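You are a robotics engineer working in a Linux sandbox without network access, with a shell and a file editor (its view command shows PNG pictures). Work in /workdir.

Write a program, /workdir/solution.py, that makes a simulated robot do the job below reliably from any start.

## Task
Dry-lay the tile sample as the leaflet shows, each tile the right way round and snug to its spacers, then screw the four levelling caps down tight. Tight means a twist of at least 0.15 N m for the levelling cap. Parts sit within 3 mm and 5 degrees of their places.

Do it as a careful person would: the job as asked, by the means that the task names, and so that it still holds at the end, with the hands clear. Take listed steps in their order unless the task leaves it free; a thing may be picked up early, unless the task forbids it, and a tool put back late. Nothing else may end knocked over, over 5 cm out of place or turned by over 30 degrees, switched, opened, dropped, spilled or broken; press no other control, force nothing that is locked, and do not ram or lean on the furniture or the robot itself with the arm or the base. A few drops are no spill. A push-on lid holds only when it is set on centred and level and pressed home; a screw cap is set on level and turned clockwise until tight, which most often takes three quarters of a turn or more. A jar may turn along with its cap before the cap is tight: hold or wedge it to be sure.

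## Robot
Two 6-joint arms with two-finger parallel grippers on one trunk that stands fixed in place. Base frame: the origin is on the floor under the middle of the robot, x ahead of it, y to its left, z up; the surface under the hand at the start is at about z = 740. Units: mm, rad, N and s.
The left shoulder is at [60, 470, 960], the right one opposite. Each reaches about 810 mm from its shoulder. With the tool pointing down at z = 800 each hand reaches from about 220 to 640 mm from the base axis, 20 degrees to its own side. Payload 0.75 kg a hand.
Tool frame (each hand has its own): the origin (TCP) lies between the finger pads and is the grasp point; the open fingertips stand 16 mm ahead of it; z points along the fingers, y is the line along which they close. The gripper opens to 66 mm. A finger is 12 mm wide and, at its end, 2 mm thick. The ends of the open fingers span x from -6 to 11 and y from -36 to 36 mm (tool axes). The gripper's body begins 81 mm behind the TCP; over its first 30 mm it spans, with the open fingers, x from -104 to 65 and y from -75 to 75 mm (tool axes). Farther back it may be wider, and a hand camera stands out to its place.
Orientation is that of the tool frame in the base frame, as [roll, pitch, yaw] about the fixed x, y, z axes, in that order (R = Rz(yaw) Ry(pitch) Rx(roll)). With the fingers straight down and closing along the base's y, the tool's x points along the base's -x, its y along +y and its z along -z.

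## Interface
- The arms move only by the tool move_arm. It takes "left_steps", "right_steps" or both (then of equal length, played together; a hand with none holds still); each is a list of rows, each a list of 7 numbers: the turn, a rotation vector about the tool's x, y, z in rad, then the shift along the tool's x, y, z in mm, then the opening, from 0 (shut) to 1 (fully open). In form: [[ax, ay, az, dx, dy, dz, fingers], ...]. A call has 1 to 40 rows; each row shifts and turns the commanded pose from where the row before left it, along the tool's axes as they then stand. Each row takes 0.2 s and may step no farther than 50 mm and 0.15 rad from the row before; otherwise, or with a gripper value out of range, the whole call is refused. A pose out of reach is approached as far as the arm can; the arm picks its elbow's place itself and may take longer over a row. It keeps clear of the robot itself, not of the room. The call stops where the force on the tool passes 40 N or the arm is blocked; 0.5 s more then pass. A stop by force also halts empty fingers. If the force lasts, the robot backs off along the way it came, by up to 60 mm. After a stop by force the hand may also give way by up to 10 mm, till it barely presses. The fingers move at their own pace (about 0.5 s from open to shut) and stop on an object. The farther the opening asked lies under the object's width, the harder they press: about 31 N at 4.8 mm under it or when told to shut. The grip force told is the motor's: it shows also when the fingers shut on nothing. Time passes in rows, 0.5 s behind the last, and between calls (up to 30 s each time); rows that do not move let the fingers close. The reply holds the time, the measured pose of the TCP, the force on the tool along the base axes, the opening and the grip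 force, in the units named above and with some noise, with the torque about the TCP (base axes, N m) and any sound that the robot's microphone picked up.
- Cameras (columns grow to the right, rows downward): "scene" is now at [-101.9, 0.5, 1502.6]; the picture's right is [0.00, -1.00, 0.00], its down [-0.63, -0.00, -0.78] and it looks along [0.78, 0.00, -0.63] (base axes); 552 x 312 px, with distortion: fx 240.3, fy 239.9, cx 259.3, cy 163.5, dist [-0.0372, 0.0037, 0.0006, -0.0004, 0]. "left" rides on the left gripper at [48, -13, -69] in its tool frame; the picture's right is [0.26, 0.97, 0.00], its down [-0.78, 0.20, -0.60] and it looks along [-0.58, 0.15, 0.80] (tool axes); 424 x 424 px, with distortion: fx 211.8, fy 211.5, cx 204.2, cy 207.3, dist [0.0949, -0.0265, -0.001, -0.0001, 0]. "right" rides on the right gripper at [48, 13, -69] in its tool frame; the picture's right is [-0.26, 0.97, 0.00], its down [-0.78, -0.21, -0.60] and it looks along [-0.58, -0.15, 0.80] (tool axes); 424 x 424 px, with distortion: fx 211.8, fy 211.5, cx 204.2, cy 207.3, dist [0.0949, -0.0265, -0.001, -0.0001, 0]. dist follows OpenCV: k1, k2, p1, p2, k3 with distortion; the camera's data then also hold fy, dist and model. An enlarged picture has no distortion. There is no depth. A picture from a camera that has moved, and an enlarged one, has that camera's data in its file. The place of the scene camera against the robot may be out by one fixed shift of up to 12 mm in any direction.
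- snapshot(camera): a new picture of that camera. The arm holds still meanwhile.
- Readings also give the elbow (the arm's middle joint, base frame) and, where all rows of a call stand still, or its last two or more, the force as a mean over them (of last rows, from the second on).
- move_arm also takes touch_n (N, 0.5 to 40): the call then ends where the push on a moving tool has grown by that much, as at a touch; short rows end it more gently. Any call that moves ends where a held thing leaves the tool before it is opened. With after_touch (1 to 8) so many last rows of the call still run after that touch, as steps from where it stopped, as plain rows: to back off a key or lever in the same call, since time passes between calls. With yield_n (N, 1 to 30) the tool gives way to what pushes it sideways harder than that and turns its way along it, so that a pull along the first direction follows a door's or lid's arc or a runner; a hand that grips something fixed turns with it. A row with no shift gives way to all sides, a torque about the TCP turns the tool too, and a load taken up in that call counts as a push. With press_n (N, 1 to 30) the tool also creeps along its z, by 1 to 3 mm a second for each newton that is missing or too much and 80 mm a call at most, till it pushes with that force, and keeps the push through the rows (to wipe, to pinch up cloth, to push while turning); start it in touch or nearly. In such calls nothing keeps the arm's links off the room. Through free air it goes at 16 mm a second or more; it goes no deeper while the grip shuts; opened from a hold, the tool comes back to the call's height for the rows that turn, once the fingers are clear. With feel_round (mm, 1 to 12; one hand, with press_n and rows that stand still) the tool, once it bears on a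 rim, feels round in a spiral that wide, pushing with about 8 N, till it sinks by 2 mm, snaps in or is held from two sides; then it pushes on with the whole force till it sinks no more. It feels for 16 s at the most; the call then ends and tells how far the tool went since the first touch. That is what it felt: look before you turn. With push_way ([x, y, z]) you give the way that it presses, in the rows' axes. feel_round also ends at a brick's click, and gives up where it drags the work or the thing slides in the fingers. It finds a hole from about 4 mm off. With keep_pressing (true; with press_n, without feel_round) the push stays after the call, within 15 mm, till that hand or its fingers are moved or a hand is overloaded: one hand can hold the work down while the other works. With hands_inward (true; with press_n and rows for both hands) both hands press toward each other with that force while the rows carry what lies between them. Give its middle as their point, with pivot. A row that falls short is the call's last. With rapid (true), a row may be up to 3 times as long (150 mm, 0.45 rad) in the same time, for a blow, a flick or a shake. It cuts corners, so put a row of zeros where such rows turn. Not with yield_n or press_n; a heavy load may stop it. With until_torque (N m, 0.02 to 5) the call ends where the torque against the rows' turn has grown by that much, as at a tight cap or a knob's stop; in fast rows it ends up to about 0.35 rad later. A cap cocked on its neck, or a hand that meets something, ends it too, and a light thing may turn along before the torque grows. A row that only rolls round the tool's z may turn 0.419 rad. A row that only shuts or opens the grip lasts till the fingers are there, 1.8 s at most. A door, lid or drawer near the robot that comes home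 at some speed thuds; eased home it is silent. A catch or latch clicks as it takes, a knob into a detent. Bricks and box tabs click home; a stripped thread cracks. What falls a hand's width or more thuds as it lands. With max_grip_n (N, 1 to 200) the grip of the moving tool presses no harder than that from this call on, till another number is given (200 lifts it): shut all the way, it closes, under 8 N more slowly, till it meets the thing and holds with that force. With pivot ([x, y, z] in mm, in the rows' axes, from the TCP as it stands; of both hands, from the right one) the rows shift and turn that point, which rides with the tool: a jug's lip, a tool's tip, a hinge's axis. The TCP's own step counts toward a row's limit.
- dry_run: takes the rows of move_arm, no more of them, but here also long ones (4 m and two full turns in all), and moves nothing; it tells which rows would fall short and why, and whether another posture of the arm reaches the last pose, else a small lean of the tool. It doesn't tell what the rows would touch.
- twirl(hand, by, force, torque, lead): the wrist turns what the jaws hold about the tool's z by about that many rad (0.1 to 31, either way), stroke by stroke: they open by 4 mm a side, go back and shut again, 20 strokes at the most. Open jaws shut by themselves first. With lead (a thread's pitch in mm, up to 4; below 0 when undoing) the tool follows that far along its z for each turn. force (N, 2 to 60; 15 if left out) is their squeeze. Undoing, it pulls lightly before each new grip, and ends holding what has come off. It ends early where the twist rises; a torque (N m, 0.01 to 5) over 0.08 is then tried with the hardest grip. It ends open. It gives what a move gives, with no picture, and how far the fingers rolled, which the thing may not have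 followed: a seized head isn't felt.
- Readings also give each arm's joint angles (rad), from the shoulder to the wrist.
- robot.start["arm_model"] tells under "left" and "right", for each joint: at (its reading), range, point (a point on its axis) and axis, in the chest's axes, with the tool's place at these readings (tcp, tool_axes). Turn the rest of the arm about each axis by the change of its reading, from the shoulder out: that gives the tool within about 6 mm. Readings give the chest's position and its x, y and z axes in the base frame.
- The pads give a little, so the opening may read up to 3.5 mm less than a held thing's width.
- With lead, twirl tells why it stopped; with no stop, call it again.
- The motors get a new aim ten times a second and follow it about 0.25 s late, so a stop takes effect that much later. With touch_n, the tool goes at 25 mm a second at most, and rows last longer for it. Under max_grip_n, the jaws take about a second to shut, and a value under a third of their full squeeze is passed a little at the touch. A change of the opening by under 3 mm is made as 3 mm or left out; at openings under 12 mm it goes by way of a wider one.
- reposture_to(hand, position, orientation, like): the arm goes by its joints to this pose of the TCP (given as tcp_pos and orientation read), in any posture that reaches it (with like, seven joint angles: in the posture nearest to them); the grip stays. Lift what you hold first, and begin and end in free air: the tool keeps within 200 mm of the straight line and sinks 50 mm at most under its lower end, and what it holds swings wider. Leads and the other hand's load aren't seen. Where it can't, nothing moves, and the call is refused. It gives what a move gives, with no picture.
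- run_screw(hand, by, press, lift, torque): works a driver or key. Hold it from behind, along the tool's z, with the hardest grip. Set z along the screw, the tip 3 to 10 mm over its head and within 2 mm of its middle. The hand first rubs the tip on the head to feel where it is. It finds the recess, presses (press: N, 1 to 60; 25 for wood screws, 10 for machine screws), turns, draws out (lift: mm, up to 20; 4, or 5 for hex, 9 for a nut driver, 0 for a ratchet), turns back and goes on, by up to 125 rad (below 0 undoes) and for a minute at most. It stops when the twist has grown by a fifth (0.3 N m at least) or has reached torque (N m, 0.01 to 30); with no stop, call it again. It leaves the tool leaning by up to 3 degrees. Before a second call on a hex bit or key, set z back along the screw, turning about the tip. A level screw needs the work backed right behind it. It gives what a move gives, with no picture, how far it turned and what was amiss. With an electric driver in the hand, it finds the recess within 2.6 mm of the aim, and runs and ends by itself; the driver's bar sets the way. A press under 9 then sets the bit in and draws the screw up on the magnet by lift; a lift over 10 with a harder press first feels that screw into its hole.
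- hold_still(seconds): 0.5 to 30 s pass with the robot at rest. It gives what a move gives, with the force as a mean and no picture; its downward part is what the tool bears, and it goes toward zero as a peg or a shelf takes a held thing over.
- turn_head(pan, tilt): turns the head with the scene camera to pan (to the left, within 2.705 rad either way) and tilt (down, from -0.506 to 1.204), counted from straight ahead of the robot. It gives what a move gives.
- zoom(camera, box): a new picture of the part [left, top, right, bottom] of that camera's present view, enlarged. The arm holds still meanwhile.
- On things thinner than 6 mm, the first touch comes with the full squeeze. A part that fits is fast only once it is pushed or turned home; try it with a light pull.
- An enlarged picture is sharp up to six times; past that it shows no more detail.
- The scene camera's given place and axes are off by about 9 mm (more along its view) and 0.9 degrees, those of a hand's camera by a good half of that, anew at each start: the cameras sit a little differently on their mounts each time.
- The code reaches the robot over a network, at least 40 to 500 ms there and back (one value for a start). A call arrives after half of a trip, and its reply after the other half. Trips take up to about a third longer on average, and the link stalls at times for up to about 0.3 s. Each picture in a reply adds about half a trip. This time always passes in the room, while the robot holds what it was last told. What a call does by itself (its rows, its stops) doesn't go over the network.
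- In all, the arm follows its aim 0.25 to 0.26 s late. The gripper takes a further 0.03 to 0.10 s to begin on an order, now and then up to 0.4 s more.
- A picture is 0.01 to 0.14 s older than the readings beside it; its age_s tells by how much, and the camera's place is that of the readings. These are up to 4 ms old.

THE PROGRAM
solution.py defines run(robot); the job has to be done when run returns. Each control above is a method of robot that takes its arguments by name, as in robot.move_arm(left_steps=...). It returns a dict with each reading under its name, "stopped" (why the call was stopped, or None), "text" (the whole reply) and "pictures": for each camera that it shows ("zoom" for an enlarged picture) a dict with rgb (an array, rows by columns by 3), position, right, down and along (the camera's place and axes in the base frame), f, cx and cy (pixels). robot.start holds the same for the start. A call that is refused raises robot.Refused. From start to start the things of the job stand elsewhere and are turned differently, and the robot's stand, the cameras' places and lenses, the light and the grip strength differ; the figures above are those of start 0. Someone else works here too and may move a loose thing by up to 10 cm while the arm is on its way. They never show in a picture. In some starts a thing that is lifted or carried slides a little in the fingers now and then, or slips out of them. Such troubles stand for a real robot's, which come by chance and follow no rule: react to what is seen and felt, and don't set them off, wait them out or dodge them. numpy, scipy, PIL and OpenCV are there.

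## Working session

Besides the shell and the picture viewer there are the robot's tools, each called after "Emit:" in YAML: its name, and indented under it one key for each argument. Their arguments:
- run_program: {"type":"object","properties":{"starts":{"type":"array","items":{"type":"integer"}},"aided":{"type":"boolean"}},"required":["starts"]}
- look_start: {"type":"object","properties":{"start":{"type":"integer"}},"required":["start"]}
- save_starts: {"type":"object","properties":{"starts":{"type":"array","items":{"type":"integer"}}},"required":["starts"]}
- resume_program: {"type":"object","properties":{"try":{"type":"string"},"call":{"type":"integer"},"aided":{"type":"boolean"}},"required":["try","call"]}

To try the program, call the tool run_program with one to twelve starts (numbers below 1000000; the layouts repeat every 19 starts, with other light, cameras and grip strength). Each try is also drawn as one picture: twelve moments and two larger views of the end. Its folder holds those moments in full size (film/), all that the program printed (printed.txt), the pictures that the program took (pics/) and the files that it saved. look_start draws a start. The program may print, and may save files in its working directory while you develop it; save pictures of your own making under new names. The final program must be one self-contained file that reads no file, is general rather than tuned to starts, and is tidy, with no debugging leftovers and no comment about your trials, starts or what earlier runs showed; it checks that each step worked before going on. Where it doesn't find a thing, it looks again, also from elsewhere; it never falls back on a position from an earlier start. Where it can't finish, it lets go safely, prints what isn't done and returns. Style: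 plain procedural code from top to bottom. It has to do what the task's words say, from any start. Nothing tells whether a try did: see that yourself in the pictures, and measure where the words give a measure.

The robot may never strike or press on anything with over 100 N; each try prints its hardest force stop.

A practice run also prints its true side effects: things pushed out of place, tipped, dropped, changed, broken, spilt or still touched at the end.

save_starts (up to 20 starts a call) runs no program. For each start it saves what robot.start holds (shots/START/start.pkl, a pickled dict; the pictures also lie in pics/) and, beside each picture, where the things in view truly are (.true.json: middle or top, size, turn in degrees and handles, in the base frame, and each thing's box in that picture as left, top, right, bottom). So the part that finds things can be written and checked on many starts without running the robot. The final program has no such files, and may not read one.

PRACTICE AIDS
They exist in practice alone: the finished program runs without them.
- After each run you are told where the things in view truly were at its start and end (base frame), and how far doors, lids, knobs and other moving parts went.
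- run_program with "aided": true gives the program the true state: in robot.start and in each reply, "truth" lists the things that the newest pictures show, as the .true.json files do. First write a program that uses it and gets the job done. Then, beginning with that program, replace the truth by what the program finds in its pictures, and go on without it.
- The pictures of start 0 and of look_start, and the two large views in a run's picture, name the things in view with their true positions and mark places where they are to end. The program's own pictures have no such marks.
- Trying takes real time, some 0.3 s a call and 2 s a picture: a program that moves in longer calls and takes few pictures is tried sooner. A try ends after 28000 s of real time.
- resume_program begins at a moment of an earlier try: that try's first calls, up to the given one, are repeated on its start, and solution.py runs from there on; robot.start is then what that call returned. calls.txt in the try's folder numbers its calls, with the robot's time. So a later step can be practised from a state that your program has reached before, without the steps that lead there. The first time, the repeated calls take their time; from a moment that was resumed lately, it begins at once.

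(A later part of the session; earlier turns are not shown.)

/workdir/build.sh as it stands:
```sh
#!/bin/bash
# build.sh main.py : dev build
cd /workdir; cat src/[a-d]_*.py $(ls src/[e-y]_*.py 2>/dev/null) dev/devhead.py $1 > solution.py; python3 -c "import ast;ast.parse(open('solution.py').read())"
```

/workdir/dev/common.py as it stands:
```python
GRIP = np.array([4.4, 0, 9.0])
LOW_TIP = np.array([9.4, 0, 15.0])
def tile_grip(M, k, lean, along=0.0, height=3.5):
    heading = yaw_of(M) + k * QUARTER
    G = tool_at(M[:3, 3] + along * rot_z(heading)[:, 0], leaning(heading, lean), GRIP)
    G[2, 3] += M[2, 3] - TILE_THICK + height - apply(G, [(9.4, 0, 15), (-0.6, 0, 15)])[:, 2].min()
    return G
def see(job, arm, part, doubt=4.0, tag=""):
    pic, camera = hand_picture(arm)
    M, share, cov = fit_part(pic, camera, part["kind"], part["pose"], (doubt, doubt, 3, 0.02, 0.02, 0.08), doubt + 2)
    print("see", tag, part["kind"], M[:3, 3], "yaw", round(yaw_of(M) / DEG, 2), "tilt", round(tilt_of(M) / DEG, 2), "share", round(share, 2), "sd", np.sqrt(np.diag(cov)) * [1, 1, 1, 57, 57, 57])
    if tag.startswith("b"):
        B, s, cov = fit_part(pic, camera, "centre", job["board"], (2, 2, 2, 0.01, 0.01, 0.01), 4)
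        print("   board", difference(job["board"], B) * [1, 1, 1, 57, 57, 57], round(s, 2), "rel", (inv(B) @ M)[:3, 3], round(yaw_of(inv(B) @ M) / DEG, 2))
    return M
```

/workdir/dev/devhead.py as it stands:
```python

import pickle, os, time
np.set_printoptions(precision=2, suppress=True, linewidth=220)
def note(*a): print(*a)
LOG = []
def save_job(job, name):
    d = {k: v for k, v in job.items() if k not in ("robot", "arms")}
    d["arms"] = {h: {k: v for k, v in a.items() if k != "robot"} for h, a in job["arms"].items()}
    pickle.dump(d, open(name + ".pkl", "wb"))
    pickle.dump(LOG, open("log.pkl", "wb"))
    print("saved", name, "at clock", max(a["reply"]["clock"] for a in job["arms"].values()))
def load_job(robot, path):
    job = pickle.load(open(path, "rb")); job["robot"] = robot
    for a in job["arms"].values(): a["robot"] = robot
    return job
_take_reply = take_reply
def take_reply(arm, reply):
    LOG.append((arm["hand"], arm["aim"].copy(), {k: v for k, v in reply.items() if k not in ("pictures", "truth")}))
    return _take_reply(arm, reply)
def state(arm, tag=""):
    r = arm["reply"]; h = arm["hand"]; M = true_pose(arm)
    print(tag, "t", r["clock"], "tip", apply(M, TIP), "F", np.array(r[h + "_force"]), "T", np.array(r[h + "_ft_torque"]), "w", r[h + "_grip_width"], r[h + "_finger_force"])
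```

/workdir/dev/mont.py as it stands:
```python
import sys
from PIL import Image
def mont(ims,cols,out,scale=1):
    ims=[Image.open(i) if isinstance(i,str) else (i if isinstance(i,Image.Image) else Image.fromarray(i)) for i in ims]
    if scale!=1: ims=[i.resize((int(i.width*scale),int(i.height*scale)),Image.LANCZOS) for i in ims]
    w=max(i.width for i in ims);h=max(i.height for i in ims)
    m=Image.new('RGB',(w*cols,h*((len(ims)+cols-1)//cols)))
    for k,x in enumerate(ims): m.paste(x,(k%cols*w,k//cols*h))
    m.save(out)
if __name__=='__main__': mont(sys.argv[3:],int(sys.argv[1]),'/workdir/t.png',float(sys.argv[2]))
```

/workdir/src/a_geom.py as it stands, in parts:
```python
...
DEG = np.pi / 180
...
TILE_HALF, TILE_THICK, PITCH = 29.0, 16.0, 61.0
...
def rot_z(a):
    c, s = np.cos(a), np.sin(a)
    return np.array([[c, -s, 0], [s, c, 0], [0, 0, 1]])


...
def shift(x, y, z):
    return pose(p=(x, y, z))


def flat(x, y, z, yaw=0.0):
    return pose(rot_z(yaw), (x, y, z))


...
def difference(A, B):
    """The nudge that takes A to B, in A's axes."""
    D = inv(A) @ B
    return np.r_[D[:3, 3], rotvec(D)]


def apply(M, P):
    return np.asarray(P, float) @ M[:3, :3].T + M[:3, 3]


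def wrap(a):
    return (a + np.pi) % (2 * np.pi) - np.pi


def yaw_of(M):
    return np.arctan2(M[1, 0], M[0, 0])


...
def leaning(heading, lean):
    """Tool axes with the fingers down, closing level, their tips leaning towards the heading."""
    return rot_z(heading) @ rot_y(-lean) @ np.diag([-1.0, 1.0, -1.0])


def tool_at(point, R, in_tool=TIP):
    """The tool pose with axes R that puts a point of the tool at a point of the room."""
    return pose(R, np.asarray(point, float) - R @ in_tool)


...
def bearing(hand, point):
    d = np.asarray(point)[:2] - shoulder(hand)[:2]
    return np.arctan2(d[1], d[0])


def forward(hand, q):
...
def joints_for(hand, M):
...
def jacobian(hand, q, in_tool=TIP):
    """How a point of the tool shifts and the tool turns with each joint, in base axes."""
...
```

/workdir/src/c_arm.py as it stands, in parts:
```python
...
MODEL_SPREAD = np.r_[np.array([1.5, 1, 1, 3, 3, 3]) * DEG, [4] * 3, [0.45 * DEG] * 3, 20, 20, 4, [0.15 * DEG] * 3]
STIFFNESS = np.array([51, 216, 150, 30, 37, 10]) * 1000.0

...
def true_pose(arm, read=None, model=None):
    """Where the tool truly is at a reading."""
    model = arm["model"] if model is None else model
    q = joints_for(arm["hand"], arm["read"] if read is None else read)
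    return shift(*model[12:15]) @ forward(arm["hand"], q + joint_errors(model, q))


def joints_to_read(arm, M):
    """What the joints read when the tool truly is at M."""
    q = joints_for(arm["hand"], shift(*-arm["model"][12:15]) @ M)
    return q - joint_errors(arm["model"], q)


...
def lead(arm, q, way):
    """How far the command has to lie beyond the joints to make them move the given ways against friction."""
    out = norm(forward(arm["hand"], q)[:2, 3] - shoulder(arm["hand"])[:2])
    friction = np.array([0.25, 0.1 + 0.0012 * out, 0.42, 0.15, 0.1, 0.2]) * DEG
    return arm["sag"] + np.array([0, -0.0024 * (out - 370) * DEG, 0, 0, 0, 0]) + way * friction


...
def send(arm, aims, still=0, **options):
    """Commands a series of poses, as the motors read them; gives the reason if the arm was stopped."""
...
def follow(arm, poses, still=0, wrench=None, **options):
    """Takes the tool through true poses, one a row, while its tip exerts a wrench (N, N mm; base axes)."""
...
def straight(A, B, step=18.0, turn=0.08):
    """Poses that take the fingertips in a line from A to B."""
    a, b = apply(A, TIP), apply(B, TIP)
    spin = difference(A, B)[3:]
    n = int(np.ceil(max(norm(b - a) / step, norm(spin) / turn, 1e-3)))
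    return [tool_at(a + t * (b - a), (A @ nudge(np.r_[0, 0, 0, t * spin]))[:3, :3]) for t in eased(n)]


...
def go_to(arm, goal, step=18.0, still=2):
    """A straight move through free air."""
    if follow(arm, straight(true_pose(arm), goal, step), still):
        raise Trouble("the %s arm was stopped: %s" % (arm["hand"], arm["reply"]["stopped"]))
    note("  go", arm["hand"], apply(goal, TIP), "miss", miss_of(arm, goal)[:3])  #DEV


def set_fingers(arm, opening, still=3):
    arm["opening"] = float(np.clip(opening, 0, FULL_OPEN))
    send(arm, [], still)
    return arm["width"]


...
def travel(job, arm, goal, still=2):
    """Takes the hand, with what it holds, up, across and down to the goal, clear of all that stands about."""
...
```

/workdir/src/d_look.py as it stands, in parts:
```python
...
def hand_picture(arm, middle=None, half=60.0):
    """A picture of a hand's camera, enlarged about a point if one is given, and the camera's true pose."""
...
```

Emit:
resume_program:
  try: "010_start0"
  call: 68
  aided: true

```text
start 0: the program ran to its end; ended at 196 s after 28 calls; force stops 0; side effects: none; picture: runs/011_start0/film.png
truly, at the start (base frame, mm): edge tile middle [435.0, 218.0, 748.0], turned 168.0 degrees; corner tile middle [401.0, 310.0, 748.0], turned 108.0 degrees; edge tile middle [408.0, -304.0, 748.0], turned 94.0 degrees; corner tile middle [421.0, -198.0, 748.0], turned 124.0 degrees; edge tile middle [672.0, 394.0, 748.0], turned -53.0 degrees; corner tile middle [533.0, 260.0, 748.0], turned -163.0 degrees; edge tile middle [546.0, -146.0, 748.0], turned 166.0 degrees; corner tile middle [488.0, -306.0, 748.0], turned 93.0 degrees; levelling cap middle [700.0, 286.0, 754.0], turned -130.0 degrees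; levelling cap middle [625.0, 209.0, 754.0], turned 114.0 degrees; levelling cap middle [558.0, -285.0, 754.0], turned 114.0 degrees; levelling cap middle [657.0, -233.0, 754.0], turned -34.0 degrees
truly, at the end (base frame, mm): edge tile middle [472.0, 19.0, 760.0], turned 95.0 degrees; corner tile middle [401.0, 310.0, 748.0], turned 108.0 degrees; edge tile middle [408.0, -304.0, 748.0], turned 94.0 degrees; corner tile middle [421.0, -198.0, 748.0], turned 124.0 degrees; edge tile middle [672.0, 394.0, 748.0], turned -53.0 degrees; corner tile middle [533.0, 260.0, 748.0], turned -163.0 degrees; edge tile middle [546.0, -146.0, 748.0], turned 166.0 degrees; corner tile middle [488.0, -306.0, 748.0], turned 93.0 degrees; levelling cap middle [700.0, 286.0, 754.0], turned -130.0 degrees; levelling cap middle [558.0, -285.0, 754.0], turned 114.0 degrees; levelling cap middle [657.0, -233.0, 754.0], turned -34.0 degrees; leaflet middle [823.0, -85.0, 873.0], turned -93.0 degrees
9.88 tilt 0.01 share 1.0 sd [0.37 0.44 0.55 0.41 0.35 0.36]
   board [-0.48  0.5  -0.31  0.01  0.07  0.23] 0.21 rel [-86.07  -0.75  -0.02] 179.85
 t 165.5 tip [445.93   5.37 780.03] F [ 1.1 -0.4  2.8] T [ 0.1   0.05 -0.04] w 36.0 0.1
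touch t 167.8 tip [446.19   5.61 771.72] F [ 2.4 -1.3  2.6] T [ 0.11  0.11 -0.02] w 36.0 0.0
press t 169.3 tip [445.89   6.02 771.11] F [ 5.2 -4.1  8.3] T [-0.02  0.09 -0.03] w 35.8 0.0
see b pressed edge [443.02  10.13 768.04] yaw 179.86 tilt 0.02 share 1.0 sd [0.47 0.53 0.56 0.4  0.5  0.41]
   board [-0.29  1.07 -0.12  0.   -0.23  0.18] 0.19 rel [-86.21  -0.97   0.5 ] 179.88
[[ 0.64 -0.57]
 [-0.57  0.77]]
24.0 at [25.37  0.36  0.15] -0.16 pull [ 0.4 -0.3] F [-7.7, 4.3, 6.1]
22.0 at [23.1  -0.09  0.06] -0.22 pull [ 0.85 -0.71] F [-8.0, 5.3, 6.1]
20.0 at [16.79 -1.79  0.27] 0.21 pull [ 0.2  -0.42] F [-6.3, 5.4, 5.7]
18.0 at [16.69 -1.8   0.18] 0.05 pull [ 0.3  -0.78] F [-7.9, 8.0, 6.7]
16.0 at [15.62 -0.1   0.18] -0.08 pull [ 0.19 -0.7 ] F [-9.3, 8.4, 7.3]
14.0 at [14.85 -0.12  0.28] -0.15 pull [ 0.56 -1.04] F [-9.8, 8.4, 6.8]
see b edge [451.06   9.97 767.93] yaw -177.25 tilt 0.08 share 1.0 sd [0.38 0.5  0.51 0.42 0.45 0.39]
   board [-0.4   0.89  0.34  0.07  0.12  0.15] 0.24 rel [-78.07  -0.99  -0.58] -177.21
   seen [17.46  0.32 -0.07]
12.0 at [12.26  0.06  0.16] -0.17 pull [ 0.64 -1.11] F [-8.5, 5.9, 5.1]
10.0 at [11.48  0.65  0.26] -0.3 pull [ 1.   -1.33] F [-9.8, 7.1, 6.8]
8.0 at [ 8.6   0.44 -0.01] -0.1 pull [ 1.09 -1.33] F [-8.3, 5.9, 6.0]
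6.0 at [5.91 0.48 0.12] -0.36 pull [ 0.89 -1.09] F [-9.3, 6.5, 6.1]
see b edge [464.34   7.51 768.84] yaw -175.23 tilt 0.78 share 0.45 sd [1.39 1.88 1.97 0.77 0.92 0.81]
   board [-0.35  0.88  0.34  0.06 -0.1   0.07] 0.23 rel [-64.84  -3.53   0.62] -175.1
   seen [4.18 2.73 0.84]
4.0 at [4.28 0.33 0.11] -0.34 pull [ 0.89 -1.04] F [-9.8, 8.2, 5.9]
2.0 at [1.79 0.41 0.21] -0.16 pull [ 0.66 -0.79] F [-10.0, 7.9, 7.2]
0.0 at [1.29 0.52 0.22] -0.1 pull [ 1.01 -1.01] F [-11.0, 6.7, 6.4]
-2.0 at [-3.93 -1.06  0.35] 0.12 pull [ 0.59 -0.8 ] F [-9.5, 6.8, 4.6]
-4.0 at [-4.89 -1.06  0.06] 0.06 pull [ 0.59 -0.95] F [-10.4, 8.3, 6.6]
eased t 191.1 tip [477.23   6.04 772.09] F [-2.6  3.   1.5] T [0.07 0.11 0.03] w 36.0 0.0
  go left [477.23   6.04 797.09] miss [-1.27 -0.23 -1.68]
see b lifted edge [471.61   6.77 767.57] yaw -172.77 tilt 1.21 share 0.3 sd [0.86 1.5  2.36 0.99 0.91 0.63]
   board [ 0.04  0.54 -0.2  -0.01 -0.    0.05] 0.92 rel [-57.95  -3.93  -0.23] -172.62
saved drag at clock 194.9
```

```bash
cd /workdir; d=$(ls -d runs/* | tail -1); head -12 $d/printed.txt;  python3 dev/mont.py 3 1 $(ls $d/pics/*.png | tail -6)
```

```text
  travel left [445.96   5.75 779.87] miss [-0.37 -1.3   0.05] rows 14
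  settled 1 [ 0.03  0.38 -0.17] [ 0.27 -0.18 -0.16]
see b over edge [442.97   9.71 767.78] yaw 179.88 tilt 0.01 share 1.0 sd [0.37 0.44 0.55 0.41 0.35 0.36]
   board [-0.48  0.5  -0.31  0.01  0.07  0.23] 0.21 rel [-86.07  -0.75  -0.02] 179.85
 t 165.5 tip [445.93   5.37 780.03] F [ 1.1 -0.4  2.8] T [ 0.1   0.05 -0.04] w 36.0 0.1
touch t 167.8 tip [446.19   5.61 771.72] F [ 2.4 -1.3  2.6] T [ 0.11  0.11 -0.02] w 36.0 0.0
press t 169.3 tip [445.89   6.02 771.11] F [ 5.2 -4.1  8.3] T [-0.02  0.09 -0.03] w 35.8 0.0
see b pressed edge [443.02  10.13 768.04] yaw 179.86 tilt 0.02 share 1.0 sd [0.47 0.53 0.56 0.4  0.5  0.41]
   board [-0.29  1.07 -0.12  0.   -0.23  0.18] 0.19 rel [-86.21  -0.97   0.5 ] 179.88
[[ 0.64 -0.57]
 [-0.57  0.77]]
24.0 at [25.37  0.36  0.15] -0.16 pull [ 0.4 -0.3] F [-7.7, 4.3, 6.1]
```

View /workdir/t.png

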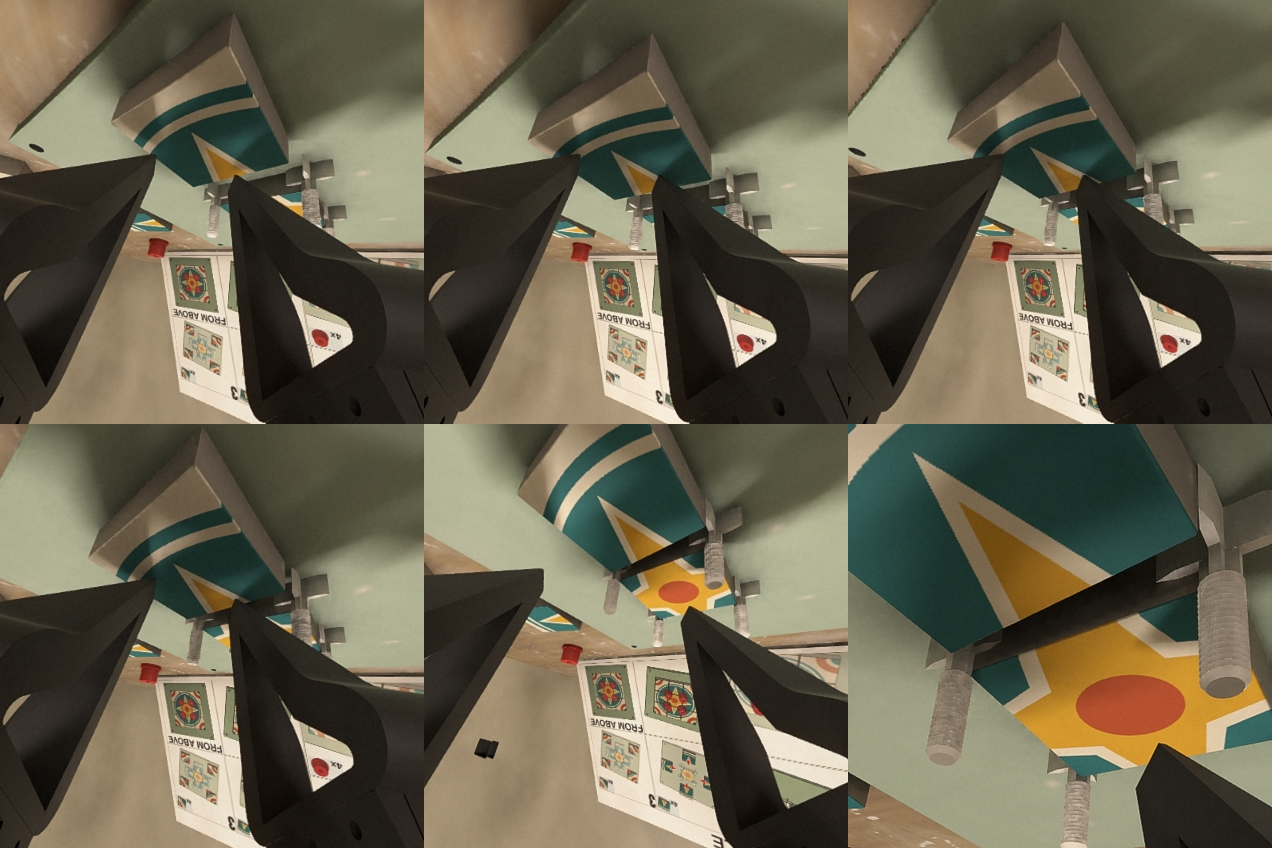

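```bash
cd /workdir; cat dev/common.py > dev/m5.py; cat >> dev/m5.py <<'EOF'
def tang(arm):
    r = arm["reply"]; F = np.array(r.get("left_mean force", r["left_force"]))
    b = bearing("left", arm["read"][:3, 3]); return rot_z(b).T @ F
def run(robot):
    job = load_job(robot, "/workdir/runs/010_start0/down.pkl")
    arm = job["arms"]["left"]
    part = min(job["parts"], key=lambda p: norm(p["pose"][:2, 3] - (445, 8)))
    arm["opening"] = 30
    for where, lean in (("tile", 30), ("fixed", 25)):
        M = part["pose"] if where == "tile" else job["board"]
        b = bearing("left", M[:3, 3]); t = rot_z(b)[:, 1]
        R = leaning(b, lean * DEG)
        D = tool_at(M[:3, 3], R, LOW_TIP)
        travel(job, arm, shift(0, 0, 10) @ D, still=3)
        if where == "tile": M = see(job, arm, part, tag="over")
        D = tool_at(M[:3, 3], R, LOW_TIP)
        follow(arm, straight(true_pose(arm), D, 3), still=4, wrench=np.zeros(6)); print("touch", tang(arm))
        sign = -1
        for N in (4, 8, 12, 16):
            follow(arm, [true_pose(arm)], still=4, wrench=np.array([0, 0, -N, 0, 0, 0])); print("press", N, tang(arm))
            if where == "tile": part["pose"] = M = see(job, arm, part)
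            P0 = true_pose(arm); grip = inv(P0) @ M
            f = 0.25 * N
            for i in range(14):
                f += 0.06 * N + 0.1
                follow(arm, [P0], still=3, wrench=np.r_[sign * f * t[:2], -N, 0, 0, 0])
                d = rot_z(b).T @ (apply(true_pose(arm), LOW_TIP) - apply(P0, LOW_TIP))
                print("  f", round(f, 2), "moved", d, "F", tang(arm))
                if abs(d[1]) > 7: break
            if where == "tile":
                part["pose"] = true_pose(arm) @ grip
                M = see(job, arm, part); print("  slip", difference(part["pose"], M) * [1, 1, 1, 57, 57, 57]); part["pose"] = M
            follow(arm, [true_pose(arm)], still=2, wrench=np.array([0, 0, -N, 0, 0, 0]))
            sign = -sign
        follow(arm, [true_pose(arm)], still=1, wrench=np.zeros(6))
        go_to(arm, shift(0, 0, 25) @ true_pose(arm), 6)
EOF
./build.sh dev/m5.py
```

```text
(no output)
```

Emit:
resume_program:
  try: "010_start0"
  call: 68
  aided: true

```text
start 0: the program ran to its end; ended at 277 s after 73 calls; force stops 0; side effects: none; picture: runs/012_start0/film.png
truly, at the start (base frame, mm): edge tile middle [435.0, 218.0, 748.0], turned 168.0 degrees; corner tile middle [401.0, 310.0, 748.0], turned 108.0 degrees; edge tile middle [408.0, -304.0, 748.0], turned 94.0 degrees; corner tile middle [421.0, -198.0, 748.0], turned 124.0 degrees; edge tile middle [672.0, 394.0, 748.0], turned -53.0 degrees; corner tile middle [533.0, 260.0, 748.0], turned -163.0 degrees; edge tile middle [546.0, -146.0, 748.0], turned 166.0 degrees; corner tile middle [488.0, -306.0, 748.0], turned 93.0 degrees; levelling cap middle [700.0, 286.0, 754.0], turned -130.0 degrees; levelling cap middle [625.0, 209.0, 754.0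], turned 114.0 degrees; levelling cap middle [558.0, -285.0, 754.0], turned 114.0 degrees; levelling cap middle [657.0, -233.0, 754.0], turned -34.0 degrees
truly, at the end (base frame, mm): edge tile middle [449.0, 38.0, 760.0], turned 89.0 degrees; corner tile middle [401.0, 310.0, 748.0], turned 108.0 degrees; edge tile middle [408.0, -304.0, 748.0], turned 94.0 degrees; corner tile middle [421.0, -198.0, 748.0], turned 124.0 degrees; edge tile middle [672.0, 394.0, 748.0], turned -53.0 degrees; corner tile middle [533.0, 260.0, 748.0], turned -163.0 degrees; edge tile middle [546.0, -146.0, 748.0], turned 166.0 degrees; corner tile middle [488.0, -306.0, 748.0], turned 93.0 degrees; levelling cap middle [625.0, 209.0, 754.0], turned 114.0 degrees; levelling cap middle [558.0, -285.0, 754.0], turned 114.0 degrees; levelling cap middle [657.0, -233.0, 754.0], turned -34.0 degrees; leaflet middle [823.0, -85.0, 873.0], turned -93.0 degrees
0.01] F [ 1.22  6.85 14.15]
  f 4.64 moved [-0.8  -0.86 -0.11] F [-1.82  7.02 14.33]
  f 5.46 moved [-0.93 -1.17 -0.12] F [-2.42  7.02 14.83]
  f 6.28 moved [ -1.24 -11.1   -0.17] F [-5.47  6.03 16.09]
see  edge [430.06   8.07 768.03] yaw 177.35 tilt 0.14 share 0.99 sd [0.56 0.65 0.69 0.44 0.6  0.45]
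  slip [-0.09 -0.09  0.18  0.35  0.46 -0.3 ]
press 16 [-1.14 -0.05 17.04]
see  edge [429.53   8.   768.14] yaw 177.31 tilt 0.07 share 1.01 sd [0.53 0.63 0.7  0.45 0.61 0.45]
  f 5.06 moved [-0.06  0.16 -0.02] F [ 5.63 -7.82 18.68]
  f 6.12 moved [-6.64 19.46  0.03] F [ 9.65 -5.88 12.63]
see  edge [440.27  25.38 768.29] yaw 179.06 tilt 0.2 share 1.01 sd [0.52 0.62 0.7  0.46 0.62 0.44]
  slip [0.08 0.26 0.23 1.02 0.61 0.11]
  go left [439.18  30.64 795.97] miss [-1.43  0.78 -0.45]
  travel left [532.76   6.84 780.11] miss [0.16 0.23 1.51] rows 9
touch [-18.53  -0.08   6.33]
press 4 [-10.47  -0.     7.88]
  f 1.34 moved [-0.06  0.21 -0.08] F [-8.39  2.01  7.81]
  f 1.68 moved [-0.29  0.12 -0.12] F [-6.31  3.5   8.65]
  f 2.02 moved [-0.01 -0.17 -0.15] F [-15.66   4.03   7.32]
  f 2.36 moved [-0.54 -4.71 -0.43] F [9.92 3.51 0.3 ]
  f 2.7 moved [-0.67 -4.76 -0.42] F [17.8   3.   -0.39]
  f 3.04 moved [-0.8  -5.97 -0.29] F [16.62  3.37  0.53]
  f 3.38 moved [-0.82 -6.54 -0.29] F [18.08  3.85 -0.07]
  f 3.72 moved [ -2.01 -12.9    0.03] F [-1.75  3.33  0.29]
press 8 [-3.82 -0.61  3.63]
  f 2.58 moved [-1.78  4.25 -0.11] F [-5.82 -3.71  4.09]
  f 3.16 moved [-1.93  4.68 -0.13] F [-5.83 -3.01  4.11]
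  f 3.74 moved [-2.06  5.23 -0.01] F [ 3.12 -4.21  4.36]
  f 4.32 moved [-3.49 12.23 -0.08] F [-6.89 -3.94  4.15]
press 12 [18.01  0.5   5.64]
  f 3.82 moved [-3.47 -5.6   0.29] F [-3.86  5.4   7.1 ]
  f 4.64 moved [-3.7  -6.1   0.28] F [-7.68  5.72  7.53]
  f 5.46 moved [-3.84 -6.1   0.18] F [6.69 7.39 9.18]
  f 6.28 moved [-3.77 -5.88  0.18] F [-11.09   8.31  19.83]
  f 7.1 moved [-3.8  -5.91  0.17] F [-14.29   9.51  20.48]
  f 7.92 moved [-4.09 -6.04  0.07] F [ 9.32 10.54 11.07]
  f 8.74 moved [ -4.63 -12.59   0.38] F [ 0.47 10.91 10.87]
press 16 [ 9.04 -0.59  9.55]
  f 5.06 moved [-1.18  1.63  0.18] F [15.21 -7.6   9.45]
  f 6.12 moved [-1.94  2.93 -0.05] F [ 4.5  -8.91 10.89]
  f 7.18 moved [-2.3   3.28 -0.15] F [  9.1  -10.66  11.01]
  f 8.24 moved [-2.42  3.72 -0.05] F [  9.28 -11.64  22.22]
  f 9.3 moved [-1.92  3.82 -0.16] F [-10.73 -13.13  20.81]
  f 10.36 moved [-3.    8.1  -0.22] F [  7.75 -14.    13.49]
  go left [513.63  20.03 798.97] miss [-1.07  2.27 -0.13]
```

```bash
cd /workdir; d=$(ls -d runs/* | tail -1); cut -c1-130 $d/printed.txt | head -60
```

```text
  travel left [445.85   5.66 779.87] miss [ 0.34 -1.32 -0.02] rows 13
see over edge [442.9    9.7  768.09] yaw 179.91 tilt 0.07 share 1.0 sd [0.35 0.47 0.55 0.42 0.35 0.36]
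touch [-4.73  0.73  3.86]
press 4 [4.46 0.55 7.27]
see  edge [443.02   9.74 768.04] yaw 179.93 tilt 0.06 share 0.99 sd [0.47 0.59 0.6  0.43 0.56 0.43]
  f 1.34 moved [-0.09  0.06 -0.02] F [5.   2.57 7.84]
  f 1.68 moved [-0.09  0.06 -0.02] F [4.09 2.89 8.21]
  f 2.02 moved [-0.16 -0.02 -0.02] F [2.44 3.95 8.06]
  f 2.36 moved [-0.45 -1.34 -0.02] F [-7.71  2.46  6.49]
  f 2.7 moved [-1.53 -7.65 -0.25] F [ 9.17  2.66 -0.76]
see  edge [437.77   6.87 768.03] yaw 179.22 tilt 0.19 share 0.98 sd [0.51 0.6  0.62 0.43 0.62 0.45]
  slip [-1.61 -0.86  0.27  0.3   0.36 -0.18]
press 8 [10.51 -0.3   2.59]
see  edge [436.61   8.45 767.96] yaw 179.03 tilt 0.05 share 1.0 sd [0.58 0.66 0.69 0.44 0.63 0.46]
  f 2.58 moved [-4.7   5.36 -0.02] F [ 8.62 -3.29  3.8 ]
  f 3.16 moved [-3.63  6.73 -0.22] F [-7.65 -2.57 14.22]
  f 3.74 moved [-3.31  6.74 -0.18] F [-4.94 -3.93 13.86]
  f 4.32 moved [-2.85  7.32 -0.07] F [-3.94 -4.46 13.42]
see  edge [439.34  13.25 767.99] yaw 178.5 tilt 0.14 share 1.01 sd [0.55 0.68 0.69 0.44 0.57 0.46]
  slip [ 1.06  2.1   0.16  0.52  0.2  -0.81]
press 12 [ 4.88  1.09 14.31]
see  edge [439.36  14.16 768.07] yaw 178.51 tilt 0.09 share 1.0 sd [0.56 0.66 0.7  0.44 0.57 0.46]
  f 3.82 moved [-0.38  0.13 -0.01] F [ 1.22  6.85 14.15]
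  f 4.64 moved [-0.8  -0.86 -0.11] F [-1.82  7.02 14.33]
  f 5.46 moved [-0.93 -1.17 -0.12] F [-2.42  7.02 14.83]
  f 6.28 moved [ -1.24 -11.1   -0.17] F [-5.47  6.03 16.09]
see  edge [430.06   8.07 768.03] yaw 177.35 tilt 0.14 share 0.99 sd [0.56 0.65 0.69 0.44 0.6  0.45]
  slip [-0.09 -0.09  0.18  0.35  0.46 -0.3 ]
press 16 [-1.14 -0.05 17.04]
see  edge [429.53   8.   768.14] yaw 177.31 tilt 0.07 share 1.01 sd [0.53 0.63 0.7  0.45 0.61 0.45]
  f 5.06 moved [-0.06  0.16 -0.02] F [ 5.63 -7.82 18.68]
  f 6.12 moved [-6.64 19.46  0.03] F [ 9.65 -5.88 12.63]
see  edge [440.27  25.38 768.29] yaw 179.06 tilt 0.2 share 1.01 sd [0.52 0.62 0.7  0.46 0.62 0.44]
  slip [0.08 0.26 0.23 1.02 0.61 0.11]
  go left [439.18  30.64 795.97] miss [-1.43  0.78 -0.45]
  travel left [532.76   6.84 780.11] miss [0.16 0.23 1.51] rows 9
touch [-18.53  -0.08   6.33]
press 4 [-10.47  -0.     7.88]
  f 1.34 moved [-0.06  0.21 -0.08] F [-8.39  2.01  7.81]
  f 1.68 moved [-0.29  0.12 -0.12] F [-6.31  3.5   8.65]
  f 2.02 moved [-0.01 -0.17 -0.15] F [-15.66   4.03   7.32]
  f 2.36 moved [-0.54 -4.71 -0.43] F [9.92 3.51 0.3 ]
  f 2.7 moved [-0.67 -4.76 -0.42] F [17.8   3.   -0.39]
  f 3.04 moved [-0.8  -5.97 -0.29] F [16.62  3.37  0.53]
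  f 3.38 moved [-0.82 -6.54 -0.29] F [18.08  3.85 -0.07]
  f 3.72 moved [ -2.01 -12.9    0.03] F [-1.75  3.33  0.29]
press 8 [-3.82 -0.61  3.63]
  f 2.58 moved [-1.78  4.25 -0.11] F [-5.82 -3.71  4.09]
  f 3.16 moved [-1.93  4.68 -0.13] F [-5.83 -3.01  4.11]
  f 3.74 moved [-2.06  5.23 -0.01] F [ 3.12 -4.21  4.36]
  f 4.32 moved [-3.49 12.23 -0.08] F [-6.89 -3.94  4.15]
press 12 [18.01  0.5   5.64]
  f 3.82 moved [-3.47 -5.6   0.29] F [-3.86  5.4   7.1 ]
  f 4.64 moved [-3.7  -6.1   0.28] F [-7.68  5.72  7.53]
  f 5.46 moved [-3.84 -6.1   0.18] F [6.69 7.39 9.18]
  f 6.28 moved [-3.77 -5.88  0.18] F [-11.09   8.31  19.83]
  f 7.1 moved [-3.8  -5.91  0.17] F [-14.29   9.51  20.48]
  f 7.92 moved [-4.09 -6.04  0.07] F [ 9.32 10.54 11.07]
  f 8.74 moved [ -4.63 -12.59   0.38] F [ 0.47 10.91 10.87]
press 16 [ 9.04 -0.59  9.55]
```

```bash
cd /workdir; python3 - <<'EOF'
s=open('/workdir/src/c_arm.py').read()
s=s.replace("STIFFNESS = np.array([51, 216, 150, 30, 37, 10])","STIFFNESS = np.array([69, 216, 150, 30, 37, 10])")
open('/workdir/src/c_arm.py','w').write(s)
EOF
cat >> dev/common.py <<'EOF'
def plane_stiffness(arm):
    J = jacobian(arm["hand"], joints_for(arm["hand"], arm["read"]), LOW_TIP)[:3]
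    return inv(J / STIFFNESS @ J.T)[:2, :2]
def exert(arm, M, force, still=1):
    """Commands a true pose in which the fingertips exert a force."""
    q = joints_to_read(arm, M)
    J = jacobian(arm["hand"], q, LOW_TIP)[:3]
    return send(arm, [forward(arm["hand"], q + lead(arm, q, arm["way"]) + J.T @ force / STIFFNESS)], still)
def drag(arm, grip, goal, N, st, step=2.0, ref=None):
    now = true_pose(arm) @ inv(grip)
    origin = now[:2, 3].copy(); length = norm(goal[:2, 3] - origin); u = (goal[:2, 3] - origin) / length
    f = 0.46 * (N + 1.2)
    K = plane_stiffness(arm)
    stuck = 0
    for i in range(int(length / step * 2) + 8):
        done = (now[:2, 3] - origin) @ u
        if done > length - 0.4 or stuck > 3: break
        d = origin + u * min(done + 4, length + 1) - now[:2, 3]; d /= norm(d)
        s = min(step, length - done)
        turn = np.clip(wrap(yaw_of(goal) - yaw_of(now)), -1 * DEG, 1 * DEG)
        target = flat(*(now[:2, 3] + s * d), st["z"], yaw_of(now) + turn) @ grip
        dq = joints_to_read(arm, shift(*(2 * u), 0) @ target) - joints_to_read(arm, target)
        arm["way"] = np.where(abs(dq) > 0.04 * DEG, np.sign(dq), arm["way"])
        force = f * d - st["bias"]
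        exert(arm, target, np.r_[force, -N])
        before, now = now, true_pose(arm) @ inv(grip)
        moved = now[:2, 3] - before[:2, 3]
        went = moved + 0.3 * d
        seen = f * went / norm(went) + K @ (moved - s * d) - force
        st["bias"] += 0.5 * (seen - st["bias"])
        st["bias"] *= min(1, 5 / norm(st["bias"]))
        stuck = stuck + 1 if norm(moved) < 0.2 else 0
        rel = inv(ref) @ now
        print("  at", rel[:3, 3], round(yaw_of(rel) / DEG, 2), "bias", st["bias"], "F", arm["reply"][arm["hand"] + "_force"])
EOF
cat dev/common.py > dev/m4.py; cat >> dev/m4.py <<'EOF'
def run(robot):
    job = load_job(robot, "/workdir/runs/010_start0/down.pkl")
    arm = job["arms"]["left"]
    part = min(job["parts"], key=lambda p: norm(p["pose"][:2, 3] - (445, 8)))
    slot = job["board"] @ flat(0, 0.6, 0, np.pi) @ shift(PITCH, 0, 0)
    lean = 30 * DEG
    R = leaning(bearing("left", slot[:3, 3]), lean)
    D = tool_at(part["pose"][:3, 3], R, LOW_TIP)
    arm["opening"] = 36
    travel(job, arm, shift(0, 0, 10) @ D, still=3)
    M = see(job, arm, part, tag="b over"); state(arm)
    part["pose"] = M = flat(*M[:3, 3], yaw_of(M))
    D = tool_at(M[:3, 3], R, LOW_TIP)
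    N = 9.0
    follow(arm, straight(true_pose(arm), D, 3), still=1, wrench=np.zeros(6)); state(arm, "touch")
    exert(arm, D, np.array([0, 0, -N / 2]), 0); exert(arm, D, np.array([0, 0, -N]), 1); state(arm, "press")
    st = {"bias": np.zeros(2), "z": M[2, 3]}
    for out in (15, 8, -3):
        M = see(job, arm, part, tag="b pressed"); print("   seen", (inv(slot) @ M)[:3, 3])
        M = flat(*M[:2, 3], st["z"], yaw_of(M))
        grip = inv(M) @ true_pose(arm)
        drag(arm, grip, slot @ shift(out, 0, 0), N, st, ref=slot)
        part["pose"] = true_pose(arm) @ inv(grip)
    P = true_pose(arm)
    exert(arm, P, np.array([0, 0, -N]), 0); exert(arm, P, np.zeros(3), 0); state(arm, "eased")
    go_to(arm, shift(0, 0, 25) @ P, 6)
    set_fingers(arm, 66, 2)
    part["pose"] = slot
    part["pose"] = see(job, arm, part, tag="b lifted")
    hand_picture(arm, slot[:3, 3] + (29, 0, 0), 45)
    save_job(job, "drag")
EOF
./build.sh dev/m4.py
```

```text
(no output)
```

Emit:
resume_program:
  try: "010_start0"
  call: 68
  aided: true

```text
start 0: the program ran to its end; ended at 194 s after 27 calls; force stops 0; side effects: none; picture: runs/013_start0/film.png
truly, at the start (base frame, mm): edge tile middle [435.0, 218.0, 748.0], turned 168.0 degrees; corner tile middle [401.0, 310.0, 748.0], turned 108.0 degrees; edge tile middle [408.0, -304.0, 748.0], turned 94.0 degrees; corner tile middle [421.0, -198.0, 748.0], turned 124.0 degrees; edge tile middle [672.0, 394.0, 748.0], turned -53.0 degrees; corner tile middle [533.0, 260.0, 748.0], turned -163.0 degrees; edge tile middle [546.0, -146.0, 748.0], turned 166.0 degrees; corner tile middle [488.0, -306.0, 748.0], turned 93.0 degrees; levelling cap middle [700.0, 286.0, 754.0], turned -130.0 degrees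; levelling cap middle [625.0, 209.0, 754.0], turned 114.0 degrees; levelling cap middle [558.0, -285.0, 754.0], turned 114.0 degrees; levelling cap middle [657.0, -233.0, 754.0], turned -34.0 degrees
truly, at the end (base frame, mm): edge tile middle [471.0, 20.0, 760.0], turned 95.0 degrees; corner tile middle [401.0, 310.0, 748.0], turned 108.0 degrees; edge tile middle [408.0, -304.0, 748.0], turned 94.0 degrees; corner tile middle [421.0, -198.0, 748.0], turned 124.0 degrees; edge tile middle [672.0, 394.0, 748.0], turned -53.0 degrees; corner tile middle [533.0, 260.0, 748.0], turned -163.0 degrees; edge tile middle [546.0, -146.0, 748.0], turned 166.0 degrees; corner tile middle [488.0, -306.0, 748.0], turned 93.0 degrees; levelling cap middle [700.0, 286.0, 754.0], turned -130.0 degrees; levelling cap middle [558.0, -285.0, 754.0], turned 114.0 degrees; levelling cap middle [657.0, -233.0, 754.0], turned -34.0 degrees; leaflet middle [823.0, -85.0, 873.0], turned -93.0 degrees
  travel left [445.96   5.75 779.87] miss [-1.06 -0.48 -1.31] rows 14
see b over edge [442.88   9.74 768.11] yaw 179.92 tilt 0.06 share 1.0 sd [0.35 0.44 0.55 0.42 0.36 0.35]
   board [-0.51  0.33 -0.14  0.02 -0.07  0.22] 0.24 rel [-86.14  -0.56   0.36] 179.9
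 t 164.0 tip [447.02   6.23 781.18] F [1.4 0.3 3.4] T [ 0.11  0.06 -0.03] w 36.0 0.0
touch t 166.4 tip [444.79   5.19 771.63] F [ 1.8 -2.   3.1] T [0.08 0.05 0.01] w 36.0 0.1
press t 168.7 tip [443.99   6.39 771.16] F [ 4.9 -4.1 14.8] T [0.02 0.09 0.1 ] w 35.9 0.1
see b pressed edge [442.63  10.56 768.25] yaw 179.76 tilt 0.12 share 1.0 sd [0.49 0.54 0.58 0.4  0.51 0.42]
   board [-0.19  0.42 -0.22 -0.02 -0.17  0.19] 0.17 rel [-86.71   0.11   0.73] 179.77
   seen [25.9   0.35  0.25]
  at [25.64  1.    0.12] -0.71 bias [-1.19 -1.65] F [-7.4, 0.8, 11.7]
  at [14.02 -8.7  -0.1 ] 0.48 bias [-0.99  0.43] F [-8.4, 1.2, 10.8]
see b pressed edge [454.07  19.16 768.1 ] yaw -178.96 tilt 0.22 share 1.0 sd [0.5  0.56 0.61 0.41 0.52 0.42]
   board [-0.24  1.07  0.61  0.1  -0.24  0.16] 0.32 rel [-75.22   8.02  -0.21] -178.92
   seen [14.48 -8.29  0.1 ]
  at [12.16 -5.98  0.24] 0.57 bias [-0.22  0.04] F [-9.6, 9.5, 10.8]
  at [10.62 -3.87  0.14] 0.49 bias [ 0.17 -0.16] F [-9.3, 10.4, 11.9]
  at [ 9.69 -2.66  0.26] 0.48 bias [0.1  0.13] F [-9.6, 11.0, 12.9]
  at [ 8.8  -1.86  0.06] 0.47 bias [0.17 0.81] F [-8.6, 10.8, 12.5]
  at [8.28 0.28 0.34] 0.61 bias [-0.34  0.57] F [-6.0, 10.2, 11.1]
see b pressed edge [459.46  11.86 768.08] yaw -177.54 tilt 0.08 share 1.0 sd [0.43 0.51 0.55 0.41 0.49 0.4 ]
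   board [ 0.01  1.16  0.34  0.09 -0.12  0.02] 0.25 rel [-70.07   0.47  -0.12] -177.36
   seen [ 9.07 -1.01  0.08]
  at [ 8.34 -0.7   0.03] 1.23 bias [-0.84  0.35] F [-12.3, 6.1, 12.6]
  at [ 7.82 -0.02 -0.  ] -0.26 bias [-1.72 -0.95] F [-11.1, 4.6, 11.4]
  at [ 7.34 -0.13  0.34] -0.61 bias [-2.21 -0.45] F [-10.1, -0.5, 12.2]
  at [ 3.87 -1.83  0.24] -0.55 bias [-2.32  0.47] F [-10.2, 3.6, 11.6]
  at [-0.12 -1.74  0.3 ] -0.26 bias [-1.6   0.91] F [-11.7, 7.2, 10.7]
  at [-3.   -0.75  0.24] -0.24 bias [-1.12  0.78] F [-10.5, 8.1, 11.3]
eased t 188.7 tip [473.83   6.79 771.48] F [-6.9  6.7  2.7] T [-0.02  0.06 -0.01] w 36.1 0.5
  go left [473.84   6.4  796.34] miss [-0.32 -0.5  -0.27]
see b lifted edge [470.6    7.72 767.07] yaw -172.09 tilt 1.06 share 0.31 sd [0.86 1.5  2.13 0.97 0.87 0.64]
   board [-0.21  0.74 -0.07  0.01 -0.02  0.07] 0.88 rel [-58.71  -3.16  -0.83] -171.96
saved drag at clock 192.4
```

```bash
cd /workdir; d=$(ls -d runs/* | tail -1); cut -c1-150 $d/printed.txt | head -20;  python3 dev/mont.py 3 1 $(ls $d/pics/*.png | tail -6)
```

```text
  travel left [445.96   5.75 779.87] miss [-1.06 -0.48 -1.31] rows 14
see b over edge [442.88   9.74 768.11] yaw 179.92 tilt 0.06 share 1.0 sd [0.35 0.44 0.55 0.42 0.36 0.35]
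   board [-0.51  0.33 -0.14  0.02 -0.07  0.22] 0.24 rel [-86.14  -0.56   0.36] 179.9
 t 164.0 tip [447.02   6.23 781.18] F [1.4 0.3 3.4] T [ 0.11  0.06 -0.03] w 36.0 0.0
touch t 166.4 tip [444.79   5.19 771.63] F [ 1.8 -2.   3.1] T [0.08 0.05 0.01] w 36.0 0.1
press t 168.7 tip [443.99   6.39 771.16] F [ 4.9 -4.1 14.8] T [0.02 0.09 0.1 ] w 35.9 0.1
see b pressed edge [442.63  10.56 768.25] yaw 179.76 tilt 0.12 share 1.0 sd [0.49 0.54 0.58 0.4  0.51 0.42]
   board [-0.19  0.42 -0.22 -0.02 -0.17  0.19] 0.17 rel [-86.71   0.11   0.73] 179.77
   seen [25.9   0.35  0.25]
  at [25.64  1.    0.12] -0.71 bias [-1.19 -1.65] F [-7.4, 0.8, 11.7]
  at [14.02 -8.7  -0.1 ] 0.48 bias [-0.99  0.43] F [-8.4, 1.2, 10.8]
see b pressed edge [454.07  19.16 768.1 ] yaw -178.96 tilt 0.22 share 1.0 sd [0.5  0.56 0.61 0.41 0.52 0.42]
   board [-0.24  1.07  0.61  0.1  -0.24  0.16] 0.32 rel [-75.22   8.02  -0.21] -178.92
   seen [14.48 -8.29  0.1 ]
  at [12.16 -5.98  0.24] 0.57 bias [-0.22  0.04] F [-9.6, 9.5, 10.8]
  at [10.62 -3.87  0.14] 0.49 bias [ 0.17 -0.16] F [-9.3, 10.4, 11.9]
  at [ 9.69 -2.66  0.26] 0.48 bias [0.1  0.13] F [-9.6, 11.0, 12.9]
  at [ 8.8  -1.86  0.06] 0.47 bias [0.17 0.81] F [-8.6, 10.8, 12.5]
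  at [8.28 0.28 0.34] 0.61 bias [-0.34  0.57] F [-6.0, 10.2, 11.1]
see b pressed edge [459.46  11.86 768.08] yaw -177.54 tilt 0.08 share 1.0 sd [0.43 0.51 0.55 0.41 0.49 0.4 ]
```

View /workdir/t.png

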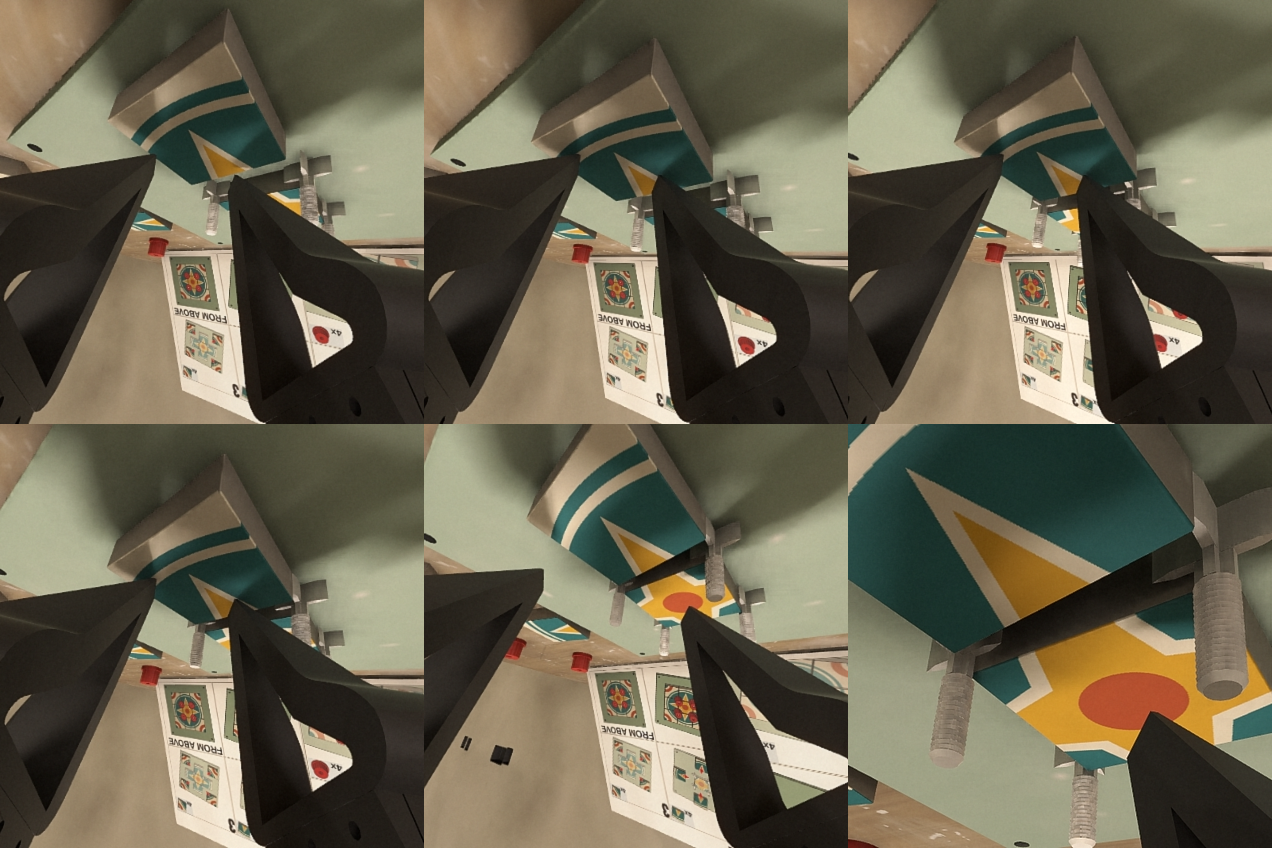

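```bash
cd /workdir; cat dev/common.py > dev/m6.py; cat >> dev/m6.py <<'EOF'
def run(robot):
    job = load_job(robot, "/workdir/runs/010_start0/down.pkl")
    arm = job["arms"]["left"]
    R = leaning(bearing("left", (470, 10)), 30 * DEG)
    D = tool_at((470, 10, 815), R, LOW_TIP)
    travel(job, arm, D, still=3)
    q0 = joints_for("left", arm["aim"])
    print("q", q0 / DEG)
    for j, st in ((3, 0.3), (5, 0.3), (4, 0.15), (0, 0.12), (2, 0.2), (1, 0.3)):
        print("joint", j)
        for k in (1, 2, 3, 4, 5, 6, 7, 6, 5, 4, 3, 2, 1, 0):
            q = q0.copy(); q[j] += k * st * DEG
            send(arm, [forward("left", q)], 2)
            F = np.array(arm["reply"]["left_mean force"])
            print("  %.2f" % (k * st), (joints_for("left", arm["read"]) - q0) / DEG, rot_z(bearing("left", (470, 10))).T @ F)
EOF
./build.sh dev/m6.py
```

```text
(no output)
```

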